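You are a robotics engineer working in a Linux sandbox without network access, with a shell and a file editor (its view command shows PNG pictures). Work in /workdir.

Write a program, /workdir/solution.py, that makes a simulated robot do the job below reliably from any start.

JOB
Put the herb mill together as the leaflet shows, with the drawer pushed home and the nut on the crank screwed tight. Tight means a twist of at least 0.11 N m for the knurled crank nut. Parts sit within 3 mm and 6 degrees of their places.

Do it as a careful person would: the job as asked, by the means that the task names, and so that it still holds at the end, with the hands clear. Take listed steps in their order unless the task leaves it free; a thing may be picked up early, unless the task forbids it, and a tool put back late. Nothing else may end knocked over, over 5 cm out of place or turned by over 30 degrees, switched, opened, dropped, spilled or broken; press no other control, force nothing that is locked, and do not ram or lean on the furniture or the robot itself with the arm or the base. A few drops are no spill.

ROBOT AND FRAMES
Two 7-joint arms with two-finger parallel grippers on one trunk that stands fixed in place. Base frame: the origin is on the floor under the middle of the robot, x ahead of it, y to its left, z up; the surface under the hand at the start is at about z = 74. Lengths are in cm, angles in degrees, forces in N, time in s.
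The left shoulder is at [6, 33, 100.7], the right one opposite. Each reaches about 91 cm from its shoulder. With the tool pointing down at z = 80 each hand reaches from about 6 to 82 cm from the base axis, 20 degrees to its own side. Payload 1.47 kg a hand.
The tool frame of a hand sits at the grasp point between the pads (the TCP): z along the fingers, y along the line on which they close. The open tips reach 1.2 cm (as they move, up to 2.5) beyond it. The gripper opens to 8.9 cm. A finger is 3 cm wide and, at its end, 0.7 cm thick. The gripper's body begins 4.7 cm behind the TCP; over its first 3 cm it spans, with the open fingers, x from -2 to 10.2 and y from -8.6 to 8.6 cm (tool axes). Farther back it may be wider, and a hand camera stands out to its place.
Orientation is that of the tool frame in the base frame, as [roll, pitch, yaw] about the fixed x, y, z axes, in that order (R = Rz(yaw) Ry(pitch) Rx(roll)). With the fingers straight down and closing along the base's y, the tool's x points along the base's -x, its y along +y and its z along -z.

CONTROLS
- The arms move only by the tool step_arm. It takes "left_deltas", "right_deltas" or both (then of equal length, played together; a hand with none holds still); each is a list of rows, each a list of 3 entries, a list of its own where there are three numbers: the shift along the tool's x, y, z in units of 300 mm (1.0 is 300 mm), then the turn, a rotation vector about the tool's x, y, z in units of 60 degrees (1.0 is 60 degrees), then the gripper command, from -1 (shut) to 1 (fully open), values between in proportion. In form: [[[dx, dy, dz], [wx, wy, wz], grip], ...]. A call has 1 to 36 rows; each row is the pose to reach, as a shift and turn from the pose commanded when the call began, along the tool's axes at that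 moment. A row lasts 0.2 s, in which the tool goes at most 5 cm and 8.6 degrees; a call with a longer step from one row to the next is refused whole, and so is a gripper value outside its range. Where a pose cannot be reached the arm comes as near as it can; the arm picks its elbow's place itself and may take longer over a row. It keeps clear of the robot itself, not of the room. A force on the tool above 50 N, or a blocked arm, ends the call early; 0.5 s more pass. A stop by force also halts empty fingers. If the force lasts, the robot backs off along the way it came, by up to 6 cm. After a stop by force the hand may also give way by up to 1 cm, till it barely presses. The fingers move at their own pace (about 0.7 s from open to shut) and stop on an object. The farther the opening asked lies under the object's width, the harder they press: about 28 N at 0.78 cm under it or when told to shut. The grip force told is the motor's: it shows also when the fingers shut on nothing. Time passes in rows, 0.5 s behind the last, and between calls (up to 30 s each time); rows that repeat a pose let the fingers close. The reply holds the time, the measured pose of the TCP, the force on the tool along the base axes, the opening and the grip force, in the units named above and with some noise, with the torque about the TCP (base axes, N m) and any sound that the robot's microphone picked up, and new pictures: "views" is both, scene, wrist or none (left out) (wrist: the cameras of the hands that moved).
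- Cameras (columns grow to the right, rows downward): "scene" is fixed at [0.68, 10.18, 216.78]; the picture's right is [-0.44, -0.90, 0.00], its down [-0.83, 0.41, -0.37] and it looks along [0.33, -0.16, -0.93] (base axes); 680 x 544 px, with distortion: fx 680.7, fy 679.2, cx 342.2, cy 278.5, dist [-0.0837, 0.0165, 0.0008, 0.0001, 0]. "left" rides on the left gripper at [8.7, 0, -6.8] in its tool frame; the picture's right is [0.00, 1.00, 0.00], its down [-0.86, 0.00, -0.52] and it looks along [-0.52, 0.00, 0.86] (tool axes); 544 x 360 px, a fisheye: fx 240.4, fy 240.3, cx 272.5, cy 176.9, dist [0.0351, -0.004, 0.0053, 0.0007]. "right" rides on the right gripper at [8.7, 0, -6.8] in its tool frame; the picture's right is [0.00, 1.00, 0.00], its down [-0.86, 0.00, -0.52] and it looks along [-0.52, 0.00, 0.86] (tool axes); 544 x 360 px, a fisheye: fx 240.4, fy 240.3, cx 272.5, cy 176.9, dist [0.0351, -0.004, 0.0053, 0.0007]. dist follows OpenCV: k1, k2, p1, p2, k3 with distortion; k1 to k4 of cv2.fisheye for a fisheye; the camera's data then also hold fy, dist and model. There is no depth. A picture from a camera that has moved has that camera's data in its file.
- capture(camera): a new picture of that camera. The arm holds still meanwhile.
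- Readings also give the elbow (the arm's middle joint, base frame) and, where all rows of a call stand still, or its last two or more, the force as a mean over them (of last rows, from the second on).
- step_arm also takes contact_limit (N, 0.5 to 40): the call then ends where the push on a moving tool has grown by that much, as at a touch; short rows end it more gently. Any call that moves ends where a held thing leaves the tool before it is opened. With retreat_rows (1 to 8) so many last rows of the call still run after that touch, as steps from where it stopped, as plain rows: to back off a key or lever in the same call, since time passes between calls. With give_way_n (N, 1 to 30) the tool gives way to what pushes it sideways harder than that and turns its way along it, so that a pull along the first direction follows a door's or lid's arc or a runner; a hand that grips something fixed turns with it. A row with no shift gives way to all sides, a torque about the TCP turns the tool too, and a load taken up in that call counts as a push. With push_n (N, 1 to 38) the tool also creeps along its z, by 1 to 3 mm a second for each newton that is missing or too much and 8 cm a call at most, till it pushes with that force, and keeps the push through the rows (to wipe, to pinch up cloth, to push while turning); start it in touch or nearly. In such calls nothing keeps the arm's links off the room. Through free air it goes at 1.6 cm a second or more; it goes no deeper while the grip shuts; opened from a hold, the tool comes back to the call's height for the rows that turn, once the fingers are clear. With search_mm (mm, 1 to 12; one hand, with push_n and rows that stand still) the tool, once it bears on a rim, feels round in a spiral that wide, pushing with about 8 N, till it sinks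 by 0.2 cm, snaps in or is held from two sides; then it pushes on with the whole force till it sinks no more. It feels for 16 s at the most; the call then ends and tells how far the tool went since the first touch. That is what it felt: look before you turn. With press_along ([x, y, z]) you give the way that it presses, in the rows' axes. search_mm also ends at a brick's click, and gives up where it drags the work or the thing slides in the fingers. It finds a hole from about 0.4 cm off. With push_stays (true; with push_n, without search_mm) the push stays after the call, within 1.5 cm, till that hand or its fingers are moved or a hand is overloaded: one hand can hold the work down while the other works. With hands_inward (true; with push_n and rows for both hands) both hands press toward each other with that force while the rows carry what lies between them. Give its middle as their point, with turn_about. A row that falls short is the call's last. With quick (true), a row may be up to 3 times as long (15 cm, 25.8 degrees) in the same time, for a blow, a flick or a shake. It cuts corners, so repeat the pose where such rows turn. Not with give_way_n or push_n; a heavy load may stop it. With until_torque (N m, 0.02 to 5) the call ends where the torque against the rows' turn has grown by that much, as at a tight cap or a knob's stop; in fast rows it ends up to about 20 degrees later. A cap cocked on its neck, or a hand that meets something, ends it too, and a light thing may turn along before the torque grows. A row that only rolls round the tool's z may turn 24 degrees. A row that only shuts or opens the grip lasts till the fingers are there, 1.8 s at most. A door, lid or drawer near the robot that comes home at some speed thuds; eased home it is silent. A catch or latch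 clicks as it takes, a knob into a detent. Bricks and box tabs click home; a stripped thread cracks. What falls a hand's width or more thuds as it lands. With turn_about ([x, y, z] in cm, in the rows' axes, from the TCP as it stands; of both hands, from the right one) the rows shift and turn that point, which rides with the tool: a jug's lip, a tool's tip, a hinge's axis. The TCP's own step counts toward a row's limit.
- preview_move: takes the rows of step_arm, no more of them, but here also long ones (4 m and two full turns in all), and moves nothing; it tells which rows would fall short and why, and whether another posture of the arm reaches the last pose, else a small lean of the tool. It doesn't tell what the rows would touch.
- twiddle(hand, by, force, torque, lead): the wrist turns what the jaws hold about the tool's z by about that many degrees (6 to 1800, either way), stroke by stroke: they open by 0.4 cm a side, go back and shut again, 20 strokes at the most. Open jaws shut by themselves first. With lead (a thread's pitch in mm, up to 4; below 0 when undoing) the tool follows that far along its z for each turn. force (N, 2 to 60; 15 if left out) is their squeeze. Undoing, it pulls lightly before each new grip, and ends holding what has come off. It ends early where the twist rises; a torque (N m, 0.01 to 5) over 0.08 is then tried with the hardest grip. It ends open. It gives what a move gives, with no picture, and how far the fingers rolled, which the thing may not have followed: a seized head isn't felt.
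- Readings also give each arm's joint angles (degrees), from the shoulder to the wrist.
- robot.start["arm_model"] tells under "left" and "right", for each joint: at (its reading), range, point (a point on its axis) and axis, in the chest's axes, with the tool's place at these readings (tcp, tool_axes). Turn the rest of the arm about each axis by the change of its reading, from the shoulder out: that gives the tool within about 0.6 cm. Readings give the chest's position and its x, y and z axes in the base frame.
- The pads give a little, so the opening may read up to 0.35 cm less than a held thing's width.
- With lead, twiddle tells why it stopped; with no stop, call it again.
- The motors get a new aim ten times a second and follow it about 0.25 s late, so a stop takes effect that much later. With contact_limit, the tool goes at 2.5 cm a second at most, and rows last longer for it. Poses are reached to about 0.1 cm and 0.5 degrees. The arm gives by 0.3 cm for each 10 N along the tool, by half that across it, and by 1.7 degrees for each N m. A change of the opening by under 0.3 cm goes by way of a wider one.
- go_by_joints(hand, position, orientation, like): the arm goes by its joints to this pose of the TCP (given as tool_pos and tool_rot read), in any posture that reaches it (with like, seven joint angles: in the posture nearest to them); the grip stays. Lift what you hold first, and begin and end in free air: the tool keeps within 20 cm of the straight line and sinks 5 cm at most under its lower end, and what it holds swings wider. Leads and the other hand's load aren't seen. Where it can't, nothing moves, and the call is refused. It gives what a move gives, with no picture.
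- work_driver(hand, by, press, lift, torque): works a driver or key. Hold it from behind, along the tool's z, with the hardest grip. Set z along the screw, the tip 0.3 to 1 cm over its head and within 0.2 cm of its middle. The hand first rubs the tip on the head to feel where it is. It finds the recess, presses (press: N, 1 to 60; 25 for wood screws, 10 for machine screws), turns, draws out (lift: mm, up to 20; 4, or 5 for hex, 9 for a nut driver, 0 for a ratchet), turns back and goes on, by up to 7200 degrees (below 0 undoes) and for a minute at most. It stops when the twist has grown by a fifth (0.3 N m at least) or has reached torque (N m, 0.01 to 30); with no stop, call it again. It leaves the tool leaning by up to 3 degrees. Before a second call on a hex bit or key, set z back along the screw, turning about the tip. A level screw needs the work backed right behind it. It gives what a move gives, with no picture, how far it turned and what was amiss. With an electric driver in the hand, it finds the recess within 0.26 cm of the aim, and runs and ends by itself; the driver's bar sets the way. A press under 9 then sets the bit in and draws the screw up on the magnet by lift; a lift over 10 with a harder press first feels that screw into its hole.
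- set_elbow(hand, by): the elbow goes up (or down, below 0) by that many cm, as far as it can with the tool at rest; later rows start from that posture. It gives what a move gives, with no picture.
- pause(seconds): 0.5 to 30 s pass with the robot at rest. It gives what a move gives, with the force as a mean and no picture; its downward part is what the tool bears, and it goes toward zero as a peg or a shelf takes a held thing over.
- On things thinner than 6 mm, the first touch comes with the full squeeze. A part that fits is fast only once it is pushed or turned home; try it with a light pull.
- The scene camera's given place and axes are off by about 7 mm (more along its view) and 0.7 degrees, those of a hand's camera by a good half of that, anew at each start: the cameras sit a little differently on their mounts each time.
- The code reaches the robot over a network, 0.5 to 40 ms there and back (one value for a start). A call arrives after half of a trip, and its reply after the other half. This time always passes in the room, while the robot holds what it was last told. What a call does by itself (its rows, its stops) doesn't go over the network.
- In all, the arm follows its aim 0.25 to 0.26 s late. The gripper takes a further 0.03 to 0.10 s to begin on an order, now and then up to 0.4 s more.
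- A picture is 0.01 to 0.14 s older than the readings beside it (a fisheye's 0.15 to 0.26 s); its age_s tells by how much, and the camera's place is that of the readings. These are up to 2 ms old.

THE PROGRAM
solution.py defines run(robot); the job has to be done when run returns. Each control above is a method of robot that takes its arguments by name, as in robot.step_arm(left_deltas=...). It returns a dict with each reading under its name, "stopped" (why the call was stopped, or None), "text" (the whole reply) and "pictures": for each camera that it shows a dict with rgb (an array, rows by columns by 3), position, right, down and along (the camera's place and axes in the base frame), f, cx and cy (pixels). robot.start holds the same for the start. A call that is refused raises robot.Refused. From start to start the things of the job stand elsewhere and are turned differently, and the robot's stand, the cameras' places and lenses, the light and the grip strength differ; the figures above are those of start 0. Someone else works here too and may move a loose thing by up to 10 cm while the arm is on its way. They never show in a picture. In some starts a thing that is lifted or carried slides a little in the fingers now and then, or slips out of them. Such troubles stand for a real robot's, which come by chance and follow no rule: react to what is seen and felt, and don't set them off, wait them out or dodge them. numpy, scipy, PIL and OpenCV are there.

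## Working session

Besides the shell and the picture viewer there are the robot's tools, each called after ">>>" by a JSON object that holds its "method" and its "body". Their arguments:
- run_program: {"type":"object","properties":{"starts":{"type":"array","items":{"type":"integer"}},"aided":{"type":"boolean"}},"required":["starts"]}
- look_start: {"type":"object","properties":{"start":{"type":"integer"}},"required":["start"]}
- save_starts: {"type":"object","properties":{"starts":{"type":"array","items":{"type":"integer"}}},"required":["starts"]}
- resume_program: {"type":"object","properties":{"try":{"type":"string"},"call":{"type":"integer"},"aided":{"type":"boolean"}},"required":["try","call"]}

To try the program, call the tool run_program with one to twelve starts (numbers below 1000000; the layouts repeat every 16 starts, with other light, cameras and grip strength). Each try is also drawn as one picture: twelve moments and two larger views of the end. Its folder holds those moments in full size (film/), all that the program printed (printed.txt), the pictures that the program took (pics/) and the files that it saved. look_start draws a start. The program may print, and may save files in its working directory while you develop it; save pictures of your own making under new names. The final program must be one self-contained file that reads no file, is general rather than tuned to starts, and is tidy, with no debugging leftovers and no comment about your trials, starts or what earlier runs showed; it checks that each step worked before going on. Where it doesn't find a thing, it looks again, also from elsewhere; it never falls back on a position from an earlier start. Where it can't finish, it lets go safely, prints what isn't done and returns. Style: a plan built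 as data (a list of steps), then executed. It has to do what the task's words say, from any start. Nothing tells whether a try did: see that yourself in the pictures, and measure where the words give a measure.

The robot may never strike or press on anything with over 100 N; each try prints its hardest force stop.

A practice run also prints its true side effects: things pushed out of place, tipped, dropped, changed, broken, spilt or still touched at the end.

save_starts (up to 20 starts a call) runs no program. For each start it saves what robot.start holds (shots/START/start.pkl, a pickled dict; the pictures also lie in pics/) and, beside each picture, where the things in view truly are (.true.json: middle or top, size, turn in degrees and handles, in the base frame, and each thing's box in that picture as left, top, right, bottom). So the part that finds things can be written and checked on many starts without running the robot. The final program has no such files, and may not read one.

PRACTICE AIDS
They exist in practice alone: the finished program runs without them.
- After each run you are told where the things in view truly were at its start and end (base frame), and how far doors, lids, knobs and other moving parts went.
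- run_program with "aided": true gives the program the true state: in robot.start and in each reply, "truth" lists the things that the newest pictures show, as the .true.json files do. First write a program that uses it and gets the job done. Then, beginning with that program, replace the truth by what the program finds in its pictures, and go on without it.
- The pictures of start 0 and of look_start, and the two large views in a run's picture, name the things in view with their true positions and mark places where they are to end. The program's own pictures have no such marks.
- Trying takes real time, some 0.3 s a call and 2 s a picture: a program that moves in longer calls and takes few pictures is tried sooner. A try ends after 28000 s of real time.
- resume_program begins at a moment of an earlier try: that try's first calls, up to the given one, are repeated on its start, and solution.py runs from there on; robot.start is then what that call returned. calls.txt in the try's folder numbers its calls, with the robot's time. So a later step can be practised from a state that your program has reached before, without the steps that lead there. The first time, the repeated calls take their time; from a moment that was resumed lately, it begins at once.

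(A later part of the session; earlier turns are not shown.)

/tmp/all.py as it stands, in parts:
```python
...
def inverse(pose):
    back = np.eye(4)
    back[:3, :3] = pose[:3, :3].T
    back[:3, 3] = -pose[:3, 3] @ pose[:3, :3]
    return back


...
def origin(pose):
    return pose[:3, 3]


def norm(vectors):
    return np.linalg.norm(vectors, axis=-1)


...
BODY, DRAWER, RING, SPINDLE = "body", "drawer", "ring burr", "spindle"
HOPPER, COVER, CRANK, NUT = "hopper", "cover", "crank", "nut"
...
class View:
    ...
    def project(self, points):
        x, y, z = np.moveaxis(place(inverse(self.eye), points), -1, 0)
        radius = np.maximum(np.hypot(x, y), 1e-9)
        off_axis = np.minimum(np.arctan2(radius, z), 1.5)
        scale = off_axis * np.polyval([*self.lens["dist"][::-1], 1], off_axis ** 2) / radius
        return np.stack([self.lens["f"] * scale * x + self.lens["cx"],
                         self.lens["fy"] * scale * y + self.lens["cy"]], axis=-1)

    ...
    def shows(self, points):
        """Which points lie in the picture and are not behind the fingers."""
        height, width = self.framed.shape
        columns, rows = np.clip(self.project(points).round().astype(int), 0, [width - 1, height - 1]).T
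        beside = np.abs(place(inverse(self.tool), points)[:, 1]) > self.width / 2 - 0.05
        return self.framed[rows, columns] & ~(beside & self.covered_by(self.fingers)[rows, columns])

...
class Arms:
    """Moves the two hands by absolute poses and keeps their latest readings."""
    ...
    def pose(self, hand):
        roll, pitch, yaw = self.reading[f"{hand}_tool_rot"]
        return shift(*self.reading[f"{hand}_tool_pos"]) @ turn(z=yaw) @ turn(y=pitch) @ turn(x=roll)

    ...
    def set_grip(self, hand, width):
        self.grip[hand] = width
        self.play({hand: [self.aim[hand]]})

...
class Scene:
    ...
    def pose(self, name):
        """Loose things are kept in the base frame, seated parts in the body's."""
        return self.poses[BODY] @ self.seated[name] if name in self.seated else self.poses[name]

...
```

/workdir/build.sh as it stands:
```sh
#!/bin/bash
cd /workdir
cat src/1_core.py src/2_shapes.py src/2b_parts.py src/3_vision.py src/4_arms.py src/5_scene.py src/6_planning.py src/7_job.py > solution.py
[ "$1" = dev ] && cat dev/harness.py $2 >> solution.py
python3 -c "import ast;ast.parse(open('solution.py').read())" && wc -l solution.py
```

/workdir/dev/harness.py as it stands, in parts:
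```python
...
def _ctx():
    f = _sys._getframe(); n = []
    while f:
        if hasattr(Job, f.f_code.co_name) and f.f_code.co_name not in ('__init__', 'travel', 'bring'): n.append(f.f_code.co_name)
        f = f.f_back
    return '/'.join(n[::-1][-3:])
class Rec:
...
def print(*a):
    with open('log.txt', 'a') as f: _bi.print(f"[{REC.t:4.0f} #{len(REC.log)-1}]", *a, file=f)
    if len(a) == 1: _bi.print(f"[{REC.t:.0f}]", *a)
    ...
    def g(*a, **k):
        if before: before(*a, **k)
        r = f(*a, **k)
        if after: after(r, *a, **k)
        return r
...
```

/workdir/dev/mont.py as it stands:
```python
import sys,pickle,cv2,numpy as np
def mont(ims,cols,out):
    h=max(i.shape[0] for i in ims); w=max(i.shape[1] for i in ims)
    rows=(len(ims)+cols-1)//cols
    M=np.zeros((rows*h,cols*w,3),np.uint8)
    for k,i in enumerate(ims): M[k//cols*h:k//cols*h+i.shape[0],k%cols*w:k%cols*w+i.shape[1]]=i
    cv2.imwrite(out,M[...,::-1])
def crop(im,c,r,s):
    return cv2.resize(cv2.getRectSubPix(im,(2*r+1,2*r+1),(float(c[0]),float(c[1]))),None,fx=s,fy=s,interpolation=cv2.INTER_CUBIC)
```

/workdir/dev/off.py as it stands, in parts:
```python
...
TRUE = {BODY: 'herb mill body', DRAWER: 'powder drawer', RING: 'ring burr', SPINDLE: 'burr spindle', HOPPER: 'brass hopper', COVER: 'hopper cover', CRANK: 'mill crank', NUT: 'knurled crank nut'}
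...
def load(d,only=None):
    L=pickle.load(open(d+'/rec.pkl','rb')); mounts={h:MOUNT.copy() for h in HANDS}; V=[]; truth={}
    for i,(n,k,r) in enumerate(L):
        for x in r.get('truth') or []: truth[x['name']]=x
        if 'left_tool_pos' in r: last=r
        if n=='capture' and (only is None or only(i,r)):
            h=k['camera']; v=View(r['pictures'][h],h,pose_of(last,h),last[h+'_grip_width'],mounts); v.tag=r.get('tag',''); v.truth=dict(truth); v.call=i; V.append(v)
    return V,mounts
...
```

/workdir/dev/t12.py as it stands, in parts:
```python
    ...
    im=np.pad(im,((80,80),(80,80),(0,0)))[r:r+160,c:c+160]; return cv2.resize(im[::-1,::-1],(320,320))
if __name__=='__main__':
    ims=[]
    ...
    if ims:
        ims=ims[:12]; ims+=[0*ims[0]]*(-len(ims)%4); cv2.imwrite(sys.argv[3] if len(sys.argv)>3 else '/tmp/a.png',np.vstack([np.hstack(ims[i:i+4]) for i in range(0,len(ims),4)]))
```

```bash
cd /workdir && cat > dev/exp_drop.py <<'E'

# ======== forced drops
DROPS = {DRAWER: 1, RING: 1, SPINDLE: 2, HOPPER: 1, COVER: 1, CRANK: 1, NUT: 1}
_rng = None
_play = Arms.play
def _dropping(s, paths, **o):
    global _rng
    f = _sys._getframe(1)
    if f.f_code.co_name == 'travel':
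        job = f.f_locals['self']; g = job.held
        if _rng is None: _rng = np.random.default_rng(int(abs(s.robot.start['right_tool_pos'][0]) * 1000 + _tm.time()) % 2 ** 31)
        if g and g.hand in paths and DROPS.get(g.name, 0) > 0 and len(paths[g.hand]) > 5 and 'present' in _ctx():
            DROPS[g.name] -= 1; P = paths[g.hand]; k = int(_rng.integers(1, len(P) - 3))
            r = _play(s, {g.hand: P[:k]})
            if r: return r
            print('  FORCED DROP', g.name, origin(s.pose(g.hand) @ inverse(g.tool)))
            s.grip[g.hand] = g.grip.width + 0.7; _play(s, {g.hand: P[k:k + 3]})
            s.set_grip(g.hand, 0)
            return 'the held thing left the tool'
    return _play(s, paths, **o)
Arms.play = _dropping
E
./build.sh dev dev/exp_drop.py; cat dev/lg.py
```

```text
2060 solution.py
import sys,re
# usage: lg.py run [from_t to_t] [level]
f=sys.argv[1]; a=float(sys.argv[2]) if len(sys.argv)>2 else 0; b=float(sys.argv[3]) if len(sys.argv)>3 else 1e9; lvl=int(sys.argv[4]) if len(sys.argv)>4 else 1
for l in open(f'/workdir/runs/{f}/log.txt'):
    m=re.match(r'\[\s*(\d+) #',l)
    if m and not a<=float(m[1])<=b: continue
    l=re.sub(r'"(left|right) joints allow[^"]*"(, )?','',l.rstrip())
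    if re.search(r'step .*\[\]$',l) and (lvl<2) and not re.search(r'F\[[^\]]*(\d\d\.|[4-9]\.)',l): continue
    if lvl<1 and ('  step ' in l or 'found' in l or 'measure <' in l or 'measure update' in l): continue
    l=l.replace('the force on the tool changed by as much as was asked','FORCE').replace('stopped in row','row').replace("'contact_limit'",'cl').replace(' hand)',')').replace('truetilt','tt').replace('measure ','')
    print(re.sub(r' +',' ',l)[:220])
```

>>> {"method": "run_program", "body": {"starts": [0,3,9,12], "aided": true}}

```text
start 0: the program ran to its end; ended at 1355 s after 440 calls; force stops 0; side effects: none; picture: runs/018_start0/film.png
truly, at the start (base frame, cm): herb mill body middle [58.1, -1.8, 78.8], turned 71.0 degrees; powder drawer middle [62.0, 29.5, 77.0], turned -90.0 degrees; ring burr middle [36.7, 8.2, 75.1], turned -85.0 degrees; burr spindle middle [66.6, 14.0, 81.4], turned -90.0 degrees; brass hopper middle [57.2, -15.6, 76.8], turned -14.0 degrees; hopper cover middle [45.7, -18.0, 75.2], turned 97.0 degrees; mill crank middle [40.4, -39.0, 75.9], turned 28.0 degrees; knurled crank nut middle [57.2, -32.8, 75.7], turned 138.0 degrees; burr board middle [62.1, 22.0, 75.5], turned -90.0 degrees; crank board middle [61.1, -35.2, 74.5], turned -87.0 degrees
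truly, at the end (base frame, cm): herb mill body middle [49.8, 0.4, 78.8], turned 69.0 degrees; powder drawer middle [51.9, -0.5, 78.4], turned 69.0 degrees; ring burr middle [43.2, 3.2, 76.5], turned -115.0 degrees; burr spindle middle [66.6, 14.0, 81.4], turned -90.0 degrees; brass hopper middle [57.2, -15.6, 76.8], turned -14.0 degrees; hopper cover middle [45.7, -18.0, 75.2], turned 97.0 degrees; mill crank middle [40.4, -39.0, 75.9], turned 28.0 degrees; knurled crank nut middle [57.2, -32.8, 75.7], turned 138.0 degrees; crank board middle [61.1, -35.2, 74.5], turned -87.0 degrees; burr board middle [62.1, 22.0, 75.5], turned -90.0 degrees; mill leaflet middle [88.4, -24.8, 87.3], turned -84.0 degrees
[218] slide the drawer into the body: the drawer slipped out of the fingers
[367] seat the ring burr in the notches: the ring burr slipped out of the fingers
[519] seat the ring burr in the notches: not found: ring burr
[715] seat the ring burr in the notches: the ring burr is no longer where it was
[804] seat the ring burr in the notches: not found: ring burr
[903] seat the ring burr in the notches: not found: ring burr
[999] seat the ring burr in the notches: not found: ring burr
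[1106] seat the ring burr in the notches: not found: ring burr
[1213] seat the ring burr in the notches: not found: ring burr
[1318] seat the ring burr in the notches: not found: ring burr
[1318] Not done: seat the ring burr in the notches; set the spindle through the ring; put the hopper on; put the cover on; put the crank on the square; start the nut on its thread; screw the nut tight; turn the crank to the side; check the finished mill

start 3: the program ran to its end; ended at 1225 s after 409 calls; force stops 0; side effects: none; picture: runs/018_start3/film.png
truly, at the start (base frame, cm): herb mill body middle [58.5, -1.3, 78.8], turned -86.0 degrees; powder drawer middle [67.6, 30.7, 77.0], turned -72.0 degrees; ring burr middle [44.2, 8.5, 75.1], turned -7.0 degrees; burr spindle middle [67.8, 19.7, 81.4], turned -102.0 degrees; brass hopper middle [45.6, -3.6, 76.8], turned 35.0 degrees; hopper cover middle [53.4, -38.9, 76.0], turned -113.0 degrees; mill crank middle [72.7, 3.1, 75.9], turned 97.0 degrees; knurled crank nut middle [51.1, -14.1, 74.9], turned -33.0 degrees; crank board middle [59.4, -32.6, 74.5], turned -96.0 degrees; burr board middle [65.1, 28.5, 75.5], turned -102.0 degrees
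truly, at the end (base frame, cm): herb mill body middle [58.5, -1.3, 78.8], turned -86.0 degrees; powder drawer middle [56.2, -1.4, 78.4], turned -86.0 degrees; ring burr middle [45.9, 8.3, 76.3], turned -31.0 degrees; burr spindle middle [67.8, 19.7, 81.4], turned -102.0 degrees; brass hopper middle [33.0, 11.3, 76.8], turned 65.0 degrees; hopper cover middle [53.4, -38.9, 76.0], turned -113.0 degrees; mill crank middle [72.7, 3.1, 75.9], turned 97.0 degrees; knurled crank nut middle [51.1, -14.1, 74.9], turned -33.0 degrees; crank board middle [59.4, -32.6, 74.5], turned -96.0 degrees; burr board middle [65.1, 28.5, 75.5], turned -102.0 degrees; mill leaflet middle [87.4, -24.8, 87.3], turned -87.0 degrees
[156] slide the drawer into the body: the drawer slipped out of the fingers
[326] seat the ring burr in the notches: the ring burr slipped out of the fingers
[476] seat the ring burr in the notches: not found: ring burr
[593] seat the ring burr in the notches: the ring burr is no longer where it was
[676] seat the ring burr in the notches: not found: ring burr
[783] seat the ring burr in the notches: not found: ring burr
[879] seat the ring burr in the notches: not found: ring burr
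[978] seat the ring burr in the notches: not found: ring burr
[1082] seat the ring burr in the notches: not found: ring burr
[1187] seat the ring burr in the notches: not found: ring burr
[1187] Not done: seat the ring burr in the notches; set the spindle through the ring; put the hopper on; put the cover on; put the crank on the square; start the nut on its thread; screw the nut tight; turn the crank to the side; check the finished mill

start 9: the program ran to its end; ended at 1437 s after 494 calls; force stops 0; side effects: none; picture: runs/018_start9/film.png
truly, at the start (base frame, cm): herb mill body middle [65.8, -7.1, 78.8], turned -58.0 degrees; powder drawer middle [57.7, 32.3, 77.0], turned -152.0 degrees; ring burr middle [47.6, -6.1, 75.1], turned 21.0 degrees; burr spindle middle [64.5, 17.7, 81.4], turned -75.0 degrees; brass hopper middle [46.1, -52.1, 76.8], turned -20.0 degrees; hopper cover middle [67.0, -39.0, 76.0], turned -98.0 degrees; mill crank middle [61.2, -24.1, 76.7], turned 140.0 degrees; knurled crank nut middle [43.0, -26.8, 74.9], turned 20.0 degrees; crank board middle [62.2, -32.5, 74.5], turned -90.0 degrees; burr board middle [58.1, 24.3, 75.5], turned -75.0 degrees
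truly, at the end (base frame, cm): herb mill body middle [59.0, -2.6, 78.8], turned -60.0 degrees; powder drawer middle [57.0, -3.8, 78.4], turned -60.0 degrees; ring burr middle [58.9, -2.7, 84.1], turned -60.0 degrees; burr spindle middle [52.3, -8.0, 79.6], turned -26.0 degrees; brass hopper middle [46.1, -52.1, 76.8], turned -20.0 degrees; hopper cover middle [67.0, -39.0, 76.0], turned -98.0 degrees; mill crank middle [61.2, -24.1, 76.7], turned 140.0 degrees; knurled crank nut middle [43.0, -26.8, 74.9], turned 20.0 degrees; crank board middle [62.2, -32.5, 74.5], turned -90.0 degrees; burr board middle [58.1, 24.3, 75.5], turned -75.0 degrees; mill leaflet middle [89.1, -27.9, 87.3], turned -84.0 degrees
[212] slide the drawer into the body: the drawer slipped out of the fingers
[392] seat the ring burr in the notches: the ring burr slipped out of the fingers
[508] set the spindle through the ring: the spindle slipped out of the fingers
[612] set the spindle through the ring: the spindle slipped out of the fingers
[795] set the spindle through the ring: the spindle is no longer where it was
[879] set the spindle through the ring: not found: spindle
[978] set the spindle through the ring: not found: spindle
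[1083] set the spindle through the ring: not found: spindle
[1191] set the spindle through the ring: not found: spindle
[1296] set the spindle through the ring: not found: spindle
[1399] set the spindle through the ring: not found: spindle
[1399] Not done: set the spindle through the ring; put the hopper on; put the cover on; put the crank on the square; start the nut on its thread; screw the nut tight; turn the crank to the side; check the finished mill

start 12: the program ran to its end; ended at 1197 s after 400 calls; force stops 0; side effects: none; picture: runs/018_start12/film.png
truly, at the start (base frame, cm): herb mill body middle [45.0, -0.4, 78.8], turned -58.0 degrees; powder drawer middle [61.0, 34.2, 77.0], turned -155.0 degrees; ring burr middle [75.3, 12.8, 75.1], turned 1.0 degrees; burr spindle middle [63.3, 18.3, 81.4], turned -90.0 degrees; brass hopper middle [41.2, -16.1, 76.8], turned -106.0 degrees; hopper cover middle [66.8, -50.8, 75.2], turned -153.0 degrees; mill crank middle [64.9, -19.9, 76.7], turned 167.0 degrees; knurled crank nut middle [74.1, -40.4, 75.7], turned -44.0 degrees; burr board middle [58.8, 26.4, 75.5], turned -90.0 degrees; crank board middle [66.0, -31.2, 74.5], turned -93.0 degrees
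truly, at the end (base frame, cm): herb mill body middle [45.0, -0.4, 78.8], turned -58.0 degrees; powder drawer middle [43.0, -1.6, 78.4], turned -58.0 degrees; ring burr middle [46.3, 4.8, 84.1], turned -47.0 degrees; burr spindle middle [63.3, 18.3, 81.4], turned -90.0 degrees; brass hopper middle [41.2, -16.1, 76.8], turned -106.0 degrees; hopper cover middle [66.8, -50.8, 75.2], turned -153.0 degrees; mill crank middle [64.9, -19.9, 76.7], turned 167.0 degrees; knurled crank nut middle [74.1, -40.4, 75.7], turned -44.0 degrees; crank board middle [66.0, -31.2, 74.5], turned -93.0 degrees; burr board middle [58.8, 26.4, 75.5], turned -90.0 degrees
[131] slide the drawer into the body: the drawer slipped out of the fingers
[333] seat the ring burr in the notches: the ring burr slipped out of the fingers
[428] seat the ring burr in the notches: no hand can get at the ring burr
[530] seat the ring burr in the notches: not found: ring burr
[637] seat the ring burr in the notches: not found: ring burr
[736] seat the ring burr in the notches: not found: ring burr
[842] seat the ring burr in the notches: not found: ring burr
[945] seat the ring burr in the notches: not found: ring burr
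[1052] seat the ring burr in the notches: not found: ring burr
[1159] seat the ring burr in the notches: not found: ring burr
[1159] Not done: seat the ring burr in the notches; set the spindle through the ring; put the hopper on; put the cover on; put the crank on the square; start the nut on its thread; screw the nut tight; turn the crank to the side; check the finished mill
```

```bash
cd /workdir/dev && for s in 0 3 9 12; do echo == $s; python3 lg.py 018_start$s 300 830 1 | grep -v "step \|found \(spindle 0.[5-9]\|drawer\|hopper\|cover\|crank\|nut\)\|STEP survey\|glance\|STEP recover" | cut -c1-150 | head -24; done
```

```text
== 0
[ 312 #108] update drawer 0.61 [47.81 25.08 74. ] yaw -7.5 tilt 0.0 moved [-0.03 0.03 -0. ] err [-0.09 -0.02 -0. -0.54] tt 0
[ 318 #113] PICK drawer True left lean 0 twist -85 w 5.6 goal [51.92 -0.47 76.2 ] [55.1, 16.6, -41.3, 137.3, 21.2, 31.9, -100.7] err [ 0.02 0. -0.01 0
[ 322 #115] check_in_hand drawer 0.61 [62. -4.29 76.25] yaw 69.1 tilt 0.3 moved [-0.05 -0.01 0.02] err [-0.1 0.01 0.05 0.05] tt 0
[ 322 #115] check_in_hand drawer 0.44 [62.06 -4.25 76.03] yaw 69.7 tilt 3.3 moved [0. 0.03 0.3 ] err [-0.04 0.05 -0.17 0.73] tt 0
[ 327 #120] INSERTED drawer [ 0.02 0.59 -0.03]
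[ 333 #123] STEP push_drawer_home real 664
[ 346 #130] push_drawer_home drawer 0.56 [51.9 -0.49 76.2 ] yaw 69.2 tilt 0.3 moved [-0.06 -0.01 -0. ] err [ 0. 0.01 -0. 0.18] tt 0
[ 346 #130] STEP mount ring burr real 686
[ 350 #132] update ring burr 0.63 [36.64 8.23 74. ] yaw -8.9 tilt 0.0 moved [-0.03 -0.01 -0. ] err [-0.06 0.03 -0. 76.11] tt 0
[ 354 #134] update ring burr 0.73 [36.67 8.17 74. ] yaw 95.7 tilt 0.0 moved [ 0.03 -0.06 -0. ] err [-0.03 -0.03 -0. 0.68] tt 0
[ 362 #141] PICK ring burr True left lean 0 twist 75 w 4.61 goal [49.78 0.35 83. ] [82.9, 11.7, -41.9, 144.0, 16.4, 28.6, 62.9] err [ 0. -0.03 -0.03 0
[ 364 #142] FORCED DROP ring burr [46.02 2.55 85.47]
[ 367 #145] seat the ring burr in the notches: the ring burr slipped out of the fingers
[ 374 #147] go_b recover/survey/park {'hand': 'left'} l [ 55.98 44.01 103.03] F[0.5, 0.3, -0.6] w0.0 []
[ 387 #159] found ring burr 0.41 [ 51.72 -25.81 76.47] tilt 86 [[43.2, 3.2, 76.5], 63]
[ 418 #161] go_b look_around/look/park {'hand': 'right'} r [ 56.03 -44.01 102.98] F[-0.2, 0.7, 0.1] w8.89 []
[ 430 #167] found ring burr 0.33 [41.37 -0.43 77.3 ] tilt 87 [[43.2, 3.2, 76.5], 63]
[ 430 #167] SCRUTINISED ring burr 0.45 [53.85 7.33 75.63] tilt 100 [[43.2, 3.2, 76.5], 63]
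[ 473 #183] found ring burr 0.24 [ 22.87 -21.02 75.77] tilt 82 [[43.2, 3.2, 76.5], 63]
[ 519 #190] found ring burr 0.31 [48.43 -7.91 76.8 ] tilt 76 [[43.2, 3.2, 76.5], 63]
[ 519 #190] SCRUTINISED ring burr 0.38 [55.43 6.97 76.97] tilt 100 [[43.2, 3.2, 76.5], 63]
[ 519 #190] seat the ring burr in the notches: not found: ring burr
[ 558 #203] found ring burr 0.47 [ 79.44 -27.03 76.82] tilt 76 [[43.2, 3.2, 76.5], 63]
[ 592 #205] go_b look_around/look/park {'hand': 'right'} r [ 55.99 -44.04 103.03] F[0.7, 0.9, 0.0] w8.89 []
== 3
[ 310 #124] push_drawer_home drawer 0.72 [56.18 -1.43 76.18] yaw -85.4 tilt 0.1 moved [ 0.01 -0.08 -0.02] err [-0.02 -0.03 -0.02 0.58] tt 0
[ 310 #124] STEP mount ring burr real 645
[ 312 #126] update ring burr 0.81 [44.17 8.51 74. ] yaw -6.5 tilt 0.0 moved [-0.04 -0.03 -0. ] err [-0.03 0.01 0. 0.5 ] tt 0
[ 312 #126] <genexpr> hopper 0.84 [32.96 11.27 74.05] yaw 0.0 tilt 0.3 moved [-0.02 -0.02 0.05] err [-0.04 -0.03 0.05 -0. ] tt 0
[ 312 #126] <genexpr> nut 0.89 [ 51.12 -14.26 73.83] yaw 0.0 tilt 1.6 moved [ 0.05 -0.22 -0.17] err [ 0.02 -0.16 -0.17 0. ] tt 0
[ 316 #128] update ring burr 0.72 [44.14 8.54 74. ] yaw -4.9 tilt 0.0 moved [-0.03 0.04 0. ] err [-0.06 0.04 0. 2.13] tt 0
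[ 321 #132] PICK ring burr True left lean 0 twist -32 w 4.59 goal [58.48 -1.17 83. ] [29.9, 16.5, 2.7, 132.7, -1.1, 30.5, -31.5] err [ 0.02 0.01 -0.02
[ 323 #133] FORCED DROP ring burr [49.61 4.78 84.85]
[ 326 #136] seat the ring burr in the notches: the ring burr slipped out of the fingers
[ 332 #138] go_b recover/survey/park {'hand': 'left'} l [ 56. 44.02 102.99] F[0.2, -0.8, 0.3] w0.0 []
[ 345 #150] found ring burr 0.37 [45.58 8.42 75.69] tilt 177 [[45.9, 8.3, 76.3], 90]
[ 378 #152] go_b look_around/look/park {'hand': 'left'} l [ 55.98 44.02 103.03] F[0.6, 0.5, 0.2] w8.87 []
[ 391 #158] found ring burr 0.24 [58.43 -1.24 84.22] tilt 5 err [ 12.44 -9.51 10.22 -54.01] tt 90
[ 391 #158] SCRUTINISED ring burr 0.44 [58.56 -9.27 75.81] tilt 98 [[45.9, 8.3, 76.3], 90]
[ 420 #160] go_b recover/survey/park {'hand': 'right'} r [ 55.95 -44.01 103.02] F[-0.1, 0.5, -0.5] w8.89 []
[ 437 #175] found ring burr 0.37 [45.37 8.28 75.45] tilt 169 [[45.9, 8.3, 76.3], 90]
[ 476 #182] found ring burr 0.29 [63.31 -8.67 76.1 ] tilt 98 [[45.9, 8.3, 76.3], 90]
[ 476 #182] SCRUTINISED ring burr 0.45 [62.61 -8.94 75.9 ] tilt 98 [[45.9, 8.3, 76.3], 90]
[ 476 #182] seat the ring burr in the notches: not found: ring burr
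[ 514 #195] found ring burr 0.46 [ 78.99 -39.45 76.7 ] tilt 73 [[45.9, 8.3, 76.3], 90]
[ 549 #197] go_b look_around/look/park {'hand': 'left'} l [ 55.97 43.96 102.99] F[-0.5, 0.3, 0.3] w8.87 []
[ 562 #203] found ring burr 0.27 [62.31 -8.89 76.02] tilt 95 [[45.9, 8.3, 76.3], 90]
[ 562 #203] SCRUTINISED ring burr 0.45 [59.47 -9.17 75.78] tilt 98 [[45.9, 8.3, 76.3], 90]
[ 562 #203] STEP mount ring burr real 1161
== 9
[ 318 #109] update drawer 0.71 [44.89 1.79 74. ] yaw -65.0 tilt 0.0 moved [ 0.05 -0.01 -0. ] err [-0.01 -0.01 -0. -0.03] tt 0
[ 325 #116] PICK drawer True right lean 0 twist -17 w 5.61 goal [56.98 -3.75 76.2 ] [21.1, 25.7, 21.4, 119.2, -14.8, 37.2, 27.8] err [-0.07 0.03 0.12 
[ 328 #118] check_in_hand drawer 0.67 [47.57 -9.25 76.2 ] yaw -59.7 tilt 0.2 moved [-0.01 -0.02 -0.12] err [-0.03 -0.05 0. 0.3 ] tt 0
[ 328 #118] check_in_hand drawer 0.67 [47.57 -9.25 76.2 ] yaw -59.7 tilt 0.2 moved [-0.01 -0.02 0.38] err [-0.03 -0.05 0. 0.3 ] tt 0
[ 328 #118] present body 0.62 [58.94 -2.68 74. ] yaw -59.5 tilt 0.0 moved [-0.01 -0.08 0. ] err [-0.06 -0.08 0. 0.46] tt 0
[ 349 #142] INSERTED drawer [-0.07 0.53 0.11]
[ 355 #145] STEP push_drawer_home real 721
[ 368 #152] push_drawer_home drawer 0.79 [57.01 -3.8 76.17] yaw -59.6 tilt 0.1 moved [ 0.04 0.04 -0.03] err [ 0.01 0. -0.03 0.41] tt 0
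[ 368 #152] STEP mount ring burr real 744
[ 377 #155] update ring burr 0.82 [34.22 10.75 74. ] yaw 31.2 tilt 0.0 moved [ 0.01 -0.05 0. ] err [0.02 0.05 0. 0.24] tt 0
[ 380 #157] update ring burr 0.66 [34.17 10.76 74. ] yaw 31.8 tilt 0.0 moved [-0.05 0.01 0. ] err [-0.03 0.06 0. 0.83] tt 0
[ 387 #164] PICK ring burr True left lean 0 twist -5 w 4.53 goal [58.94 -2.68 83. ] [20.9, 3.4, 17.1, 152.0, -2.9, 24.8, -2.3] err [-0.05 0.03 -0.1 1.
[ 389 #165] FORCED DROP ring burr [42.26 6.31 79.08]
[ 392 #168] seat the ring burr in the notches: the ring burr slipped out of the fingers
[ 410 #181] found ring burr 0.70 [42.75 6.66 75.1 ] tilt 0 err [ 0.05 0.06 -0. -61.43] tt 0
[ 410 #181] STEP mount ring burr real 849
[ 445 #183] go_b look_around/look/park {'hand': 'right'} r [ 55.96 -44.05 103. ] F[0.4, -0.2, -0.1] w8.86 []
[ 456 #189] found ring burr 0.68 [42.7 6.59 75.1 ] tilt 0 err [ 0. -0.01 0. -56.49] tt 0
[ 456 #189] SCRUTINISED ring burr 0.78 [42.7 6.59 75.1 ] tilt 0 err [ 0. -0.01 0. 0.15] tt 0
[ 468 #191] update ring burr 0.71 [42.68 6.56 74. ] yaw 59.3 tilt 0.0 moved [-0.03 -0.03 0. ] err [-0.02 -0.04 0. 1.27] tt 0
[ 474 #196] PICK ring burr True left lean 0 twist 35 w 4.59 goal [58.94 -2.68 83. ] [48.2, 16.8, -11.9, 132.7, 5.6, 30.7, 31.5] err [-0.03 0.04 -0.01 
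[ 478 #198] check_in_hand ring burr 0.64 [58.87 -2.51 85.7 ] yaw -59.4 tilt 1.2 moved [-0.04 0.08 0.08] err [-0.03 0.09 0.1 1.56] tt 1
[ 478 #198] check_in_hand ring burr 0.39 [59.19 -2.05 84.94] yaw -58.8 tilt 6.0 moved [ 0.28 0.54 -0.18] err [ 0.29 0.55 -0.66 2.16] tt 1
[ 478 #198] present body 0.81 [58.95 -2.56 74. ] yaw -59.7 tilt 0.0 moved [ 0.01 0.12 -0. ] err [-0.05 0.04 0. 0.29] tt 0
== 12
[ 305 #124] PICK ring burr False left lean 8 twist 3 w 4.63 goal [55.5 48.75 74. ] [16.8, 57.9, -0.7, 63.3, 0.1, 50.7, 2.9] err [-0.04 -0. 0.06 0.5 ] 
[ 305 #124] PUT ring burr [55.5 48.75 74. ] 0
[ 316 #130] update ring burr 0.86 [55.6 48.8 74. ] yaw 29.3 tilt 0.0 moved [ 0.1 0.05 -0. ] err [ 0. -0. -0. 0.28] tt 0
[ 319 #132] update ring burr 0.74 [55.56 48.74 74. ] yaw 29.8 tilt 0.0 moved [-0.04 -0.06 0. ] err [-0.04 -0.06 -0. 0.77] tt 0
[ 325 #137] PICK ring burr True left lean 0 twist -3 w 4.6 goal [45.01 -0.45 83. ] [-6.8, 26.6, -11.1, 117.0, 8.6, 36.9, -8.6] err [-0.01 0.01 0. 1.1 
[ 330 #138] FORCED DROP ring burr [46.31 4.95 85.7 ]
[ 333 #141] seat the ring burr in the notches: the ring burr slipped out of the fingers
[ 351 #154] found ring burr 0.46 [49.93 15.92 76.36] tilt 89 [[46.3, 4.8, 84.1], 0]
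[ 384 #156] go_b look_around/look/park {'hand': 'left'} l [ 55.99 44.03 102.95] F[0.5, 0.0, 0.6] w8.86 []
[ 398 #162] found ring burr 0.44 [37. -1.64 77.78] tilt 84 [[46.3, 4.8, 84.1], 0]
[ 398 #162] SCRUTINISED ring burr 0.52 [48.17 -5.96 74.54] tilt 77 [[46.3, 4.8, 84.1], 0]
[ 398 #162] STEP mount ring burr real 817
[ 428 #168] found ring burr 0.59 [47.63 -5.28 73.85] tilt 90 [[46.3, 4.8, 84.1], 0]
[ 428 #168] SCRUTINISED ring burr 0.59 [47.37 -5.37 73.54] tilt 92 [[46.3, 4.8, 84.1], 0]
[ 428 #168] STEP set_aside ring burr real 874
[ 428 #168] PICK ring burr False False
[ 428 #168] seat the ring burr in the notches: no hand can get at the ring burr
[ 472 #181] found ring burr 0.48 [47.44 -4.92 73.75] tilt 108 [[46.3, 4.8, 84.1], 0]
[ 472 #181] found ring burr 0.48 [47.44 -4.92 73.75] tilt 108 [[46.3, 4.8, 84.1], 0]
[ 507 #183] go_b recover/survey/park {'hand': 'left'} l [ 55.95 44.01 103.01] F[-0.7, -0.3, 0.2] w8.86 []
[ 513 #185] go_b recover/survey/park {'hand': 'right'} r [ 55.94 -44.02 103.01] F[-0.2, 0.4, 0.0] w8.86 []
[ 530 #200] found ring burr 0.23 [50.69 38.27 75.9 ] tilt 0 err [ 4.39 33.47 -8.2 46.57] tt 0
[ 530 #200] found ring burr 0.24 [49.94 21.86 76.34] tilt 88 [[46.3, 4.8, 84.1], 0]
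[ 530 #200] seat the ring burr in the notches: not found: ring burr
```

```bash
cd /workdir/dev && cat > t13.py <<'E'
# crops of all views that show a thing: t13.py run name t0 t1
from off import *
def crops(run,name,c0,c1,n=6,size=260,R=7):
    V,m=load('/workdir/runs/'+run,lambda i,r:c0<=i<=c1); out=[]
    for v in V:
        t=v.truth[TRUE[name]]; c=np.array(t['centre']); d=norm(origin(v.eye)-c)
        if v.shows(c[None])[0]: out.append((d,v,c,t))
    out=sorted(out,key=lambda o:o[0])[:n]; ims=[]
    for d,v,c,t in out:
        r=int(240*R/d); im=cv2.resize(cv2.getRectSubPix(v.lens['rgb'],(2*r+1,2*r+1),tuple(map(float,v.project(c)))),(size,size),interpolation=cv2.INTER_CUBIC)
        cv2.putText(im,f"#{v.call} {d:.0f} tilt{t['tilt']}",(0,12),0,.45,(255,0,0)); ims.append(im)
    return np.hstack(ims+[0*ims[0]]*(n-len(ims)))
if __name__=='__main__':
    cv2.imwrite('/tmp/a.png',np.vstack([crops(*a) for a in eval(sys.argv[1])])[...,::-1])
E
python3 t13.py "[('018_start0',RING,400,999),('018_start3',RING,370,999),('018_start12',RING,365,999),('018_start9',SPINDLE,455,999,6,260,9)]"
```

```text
(no output)
```

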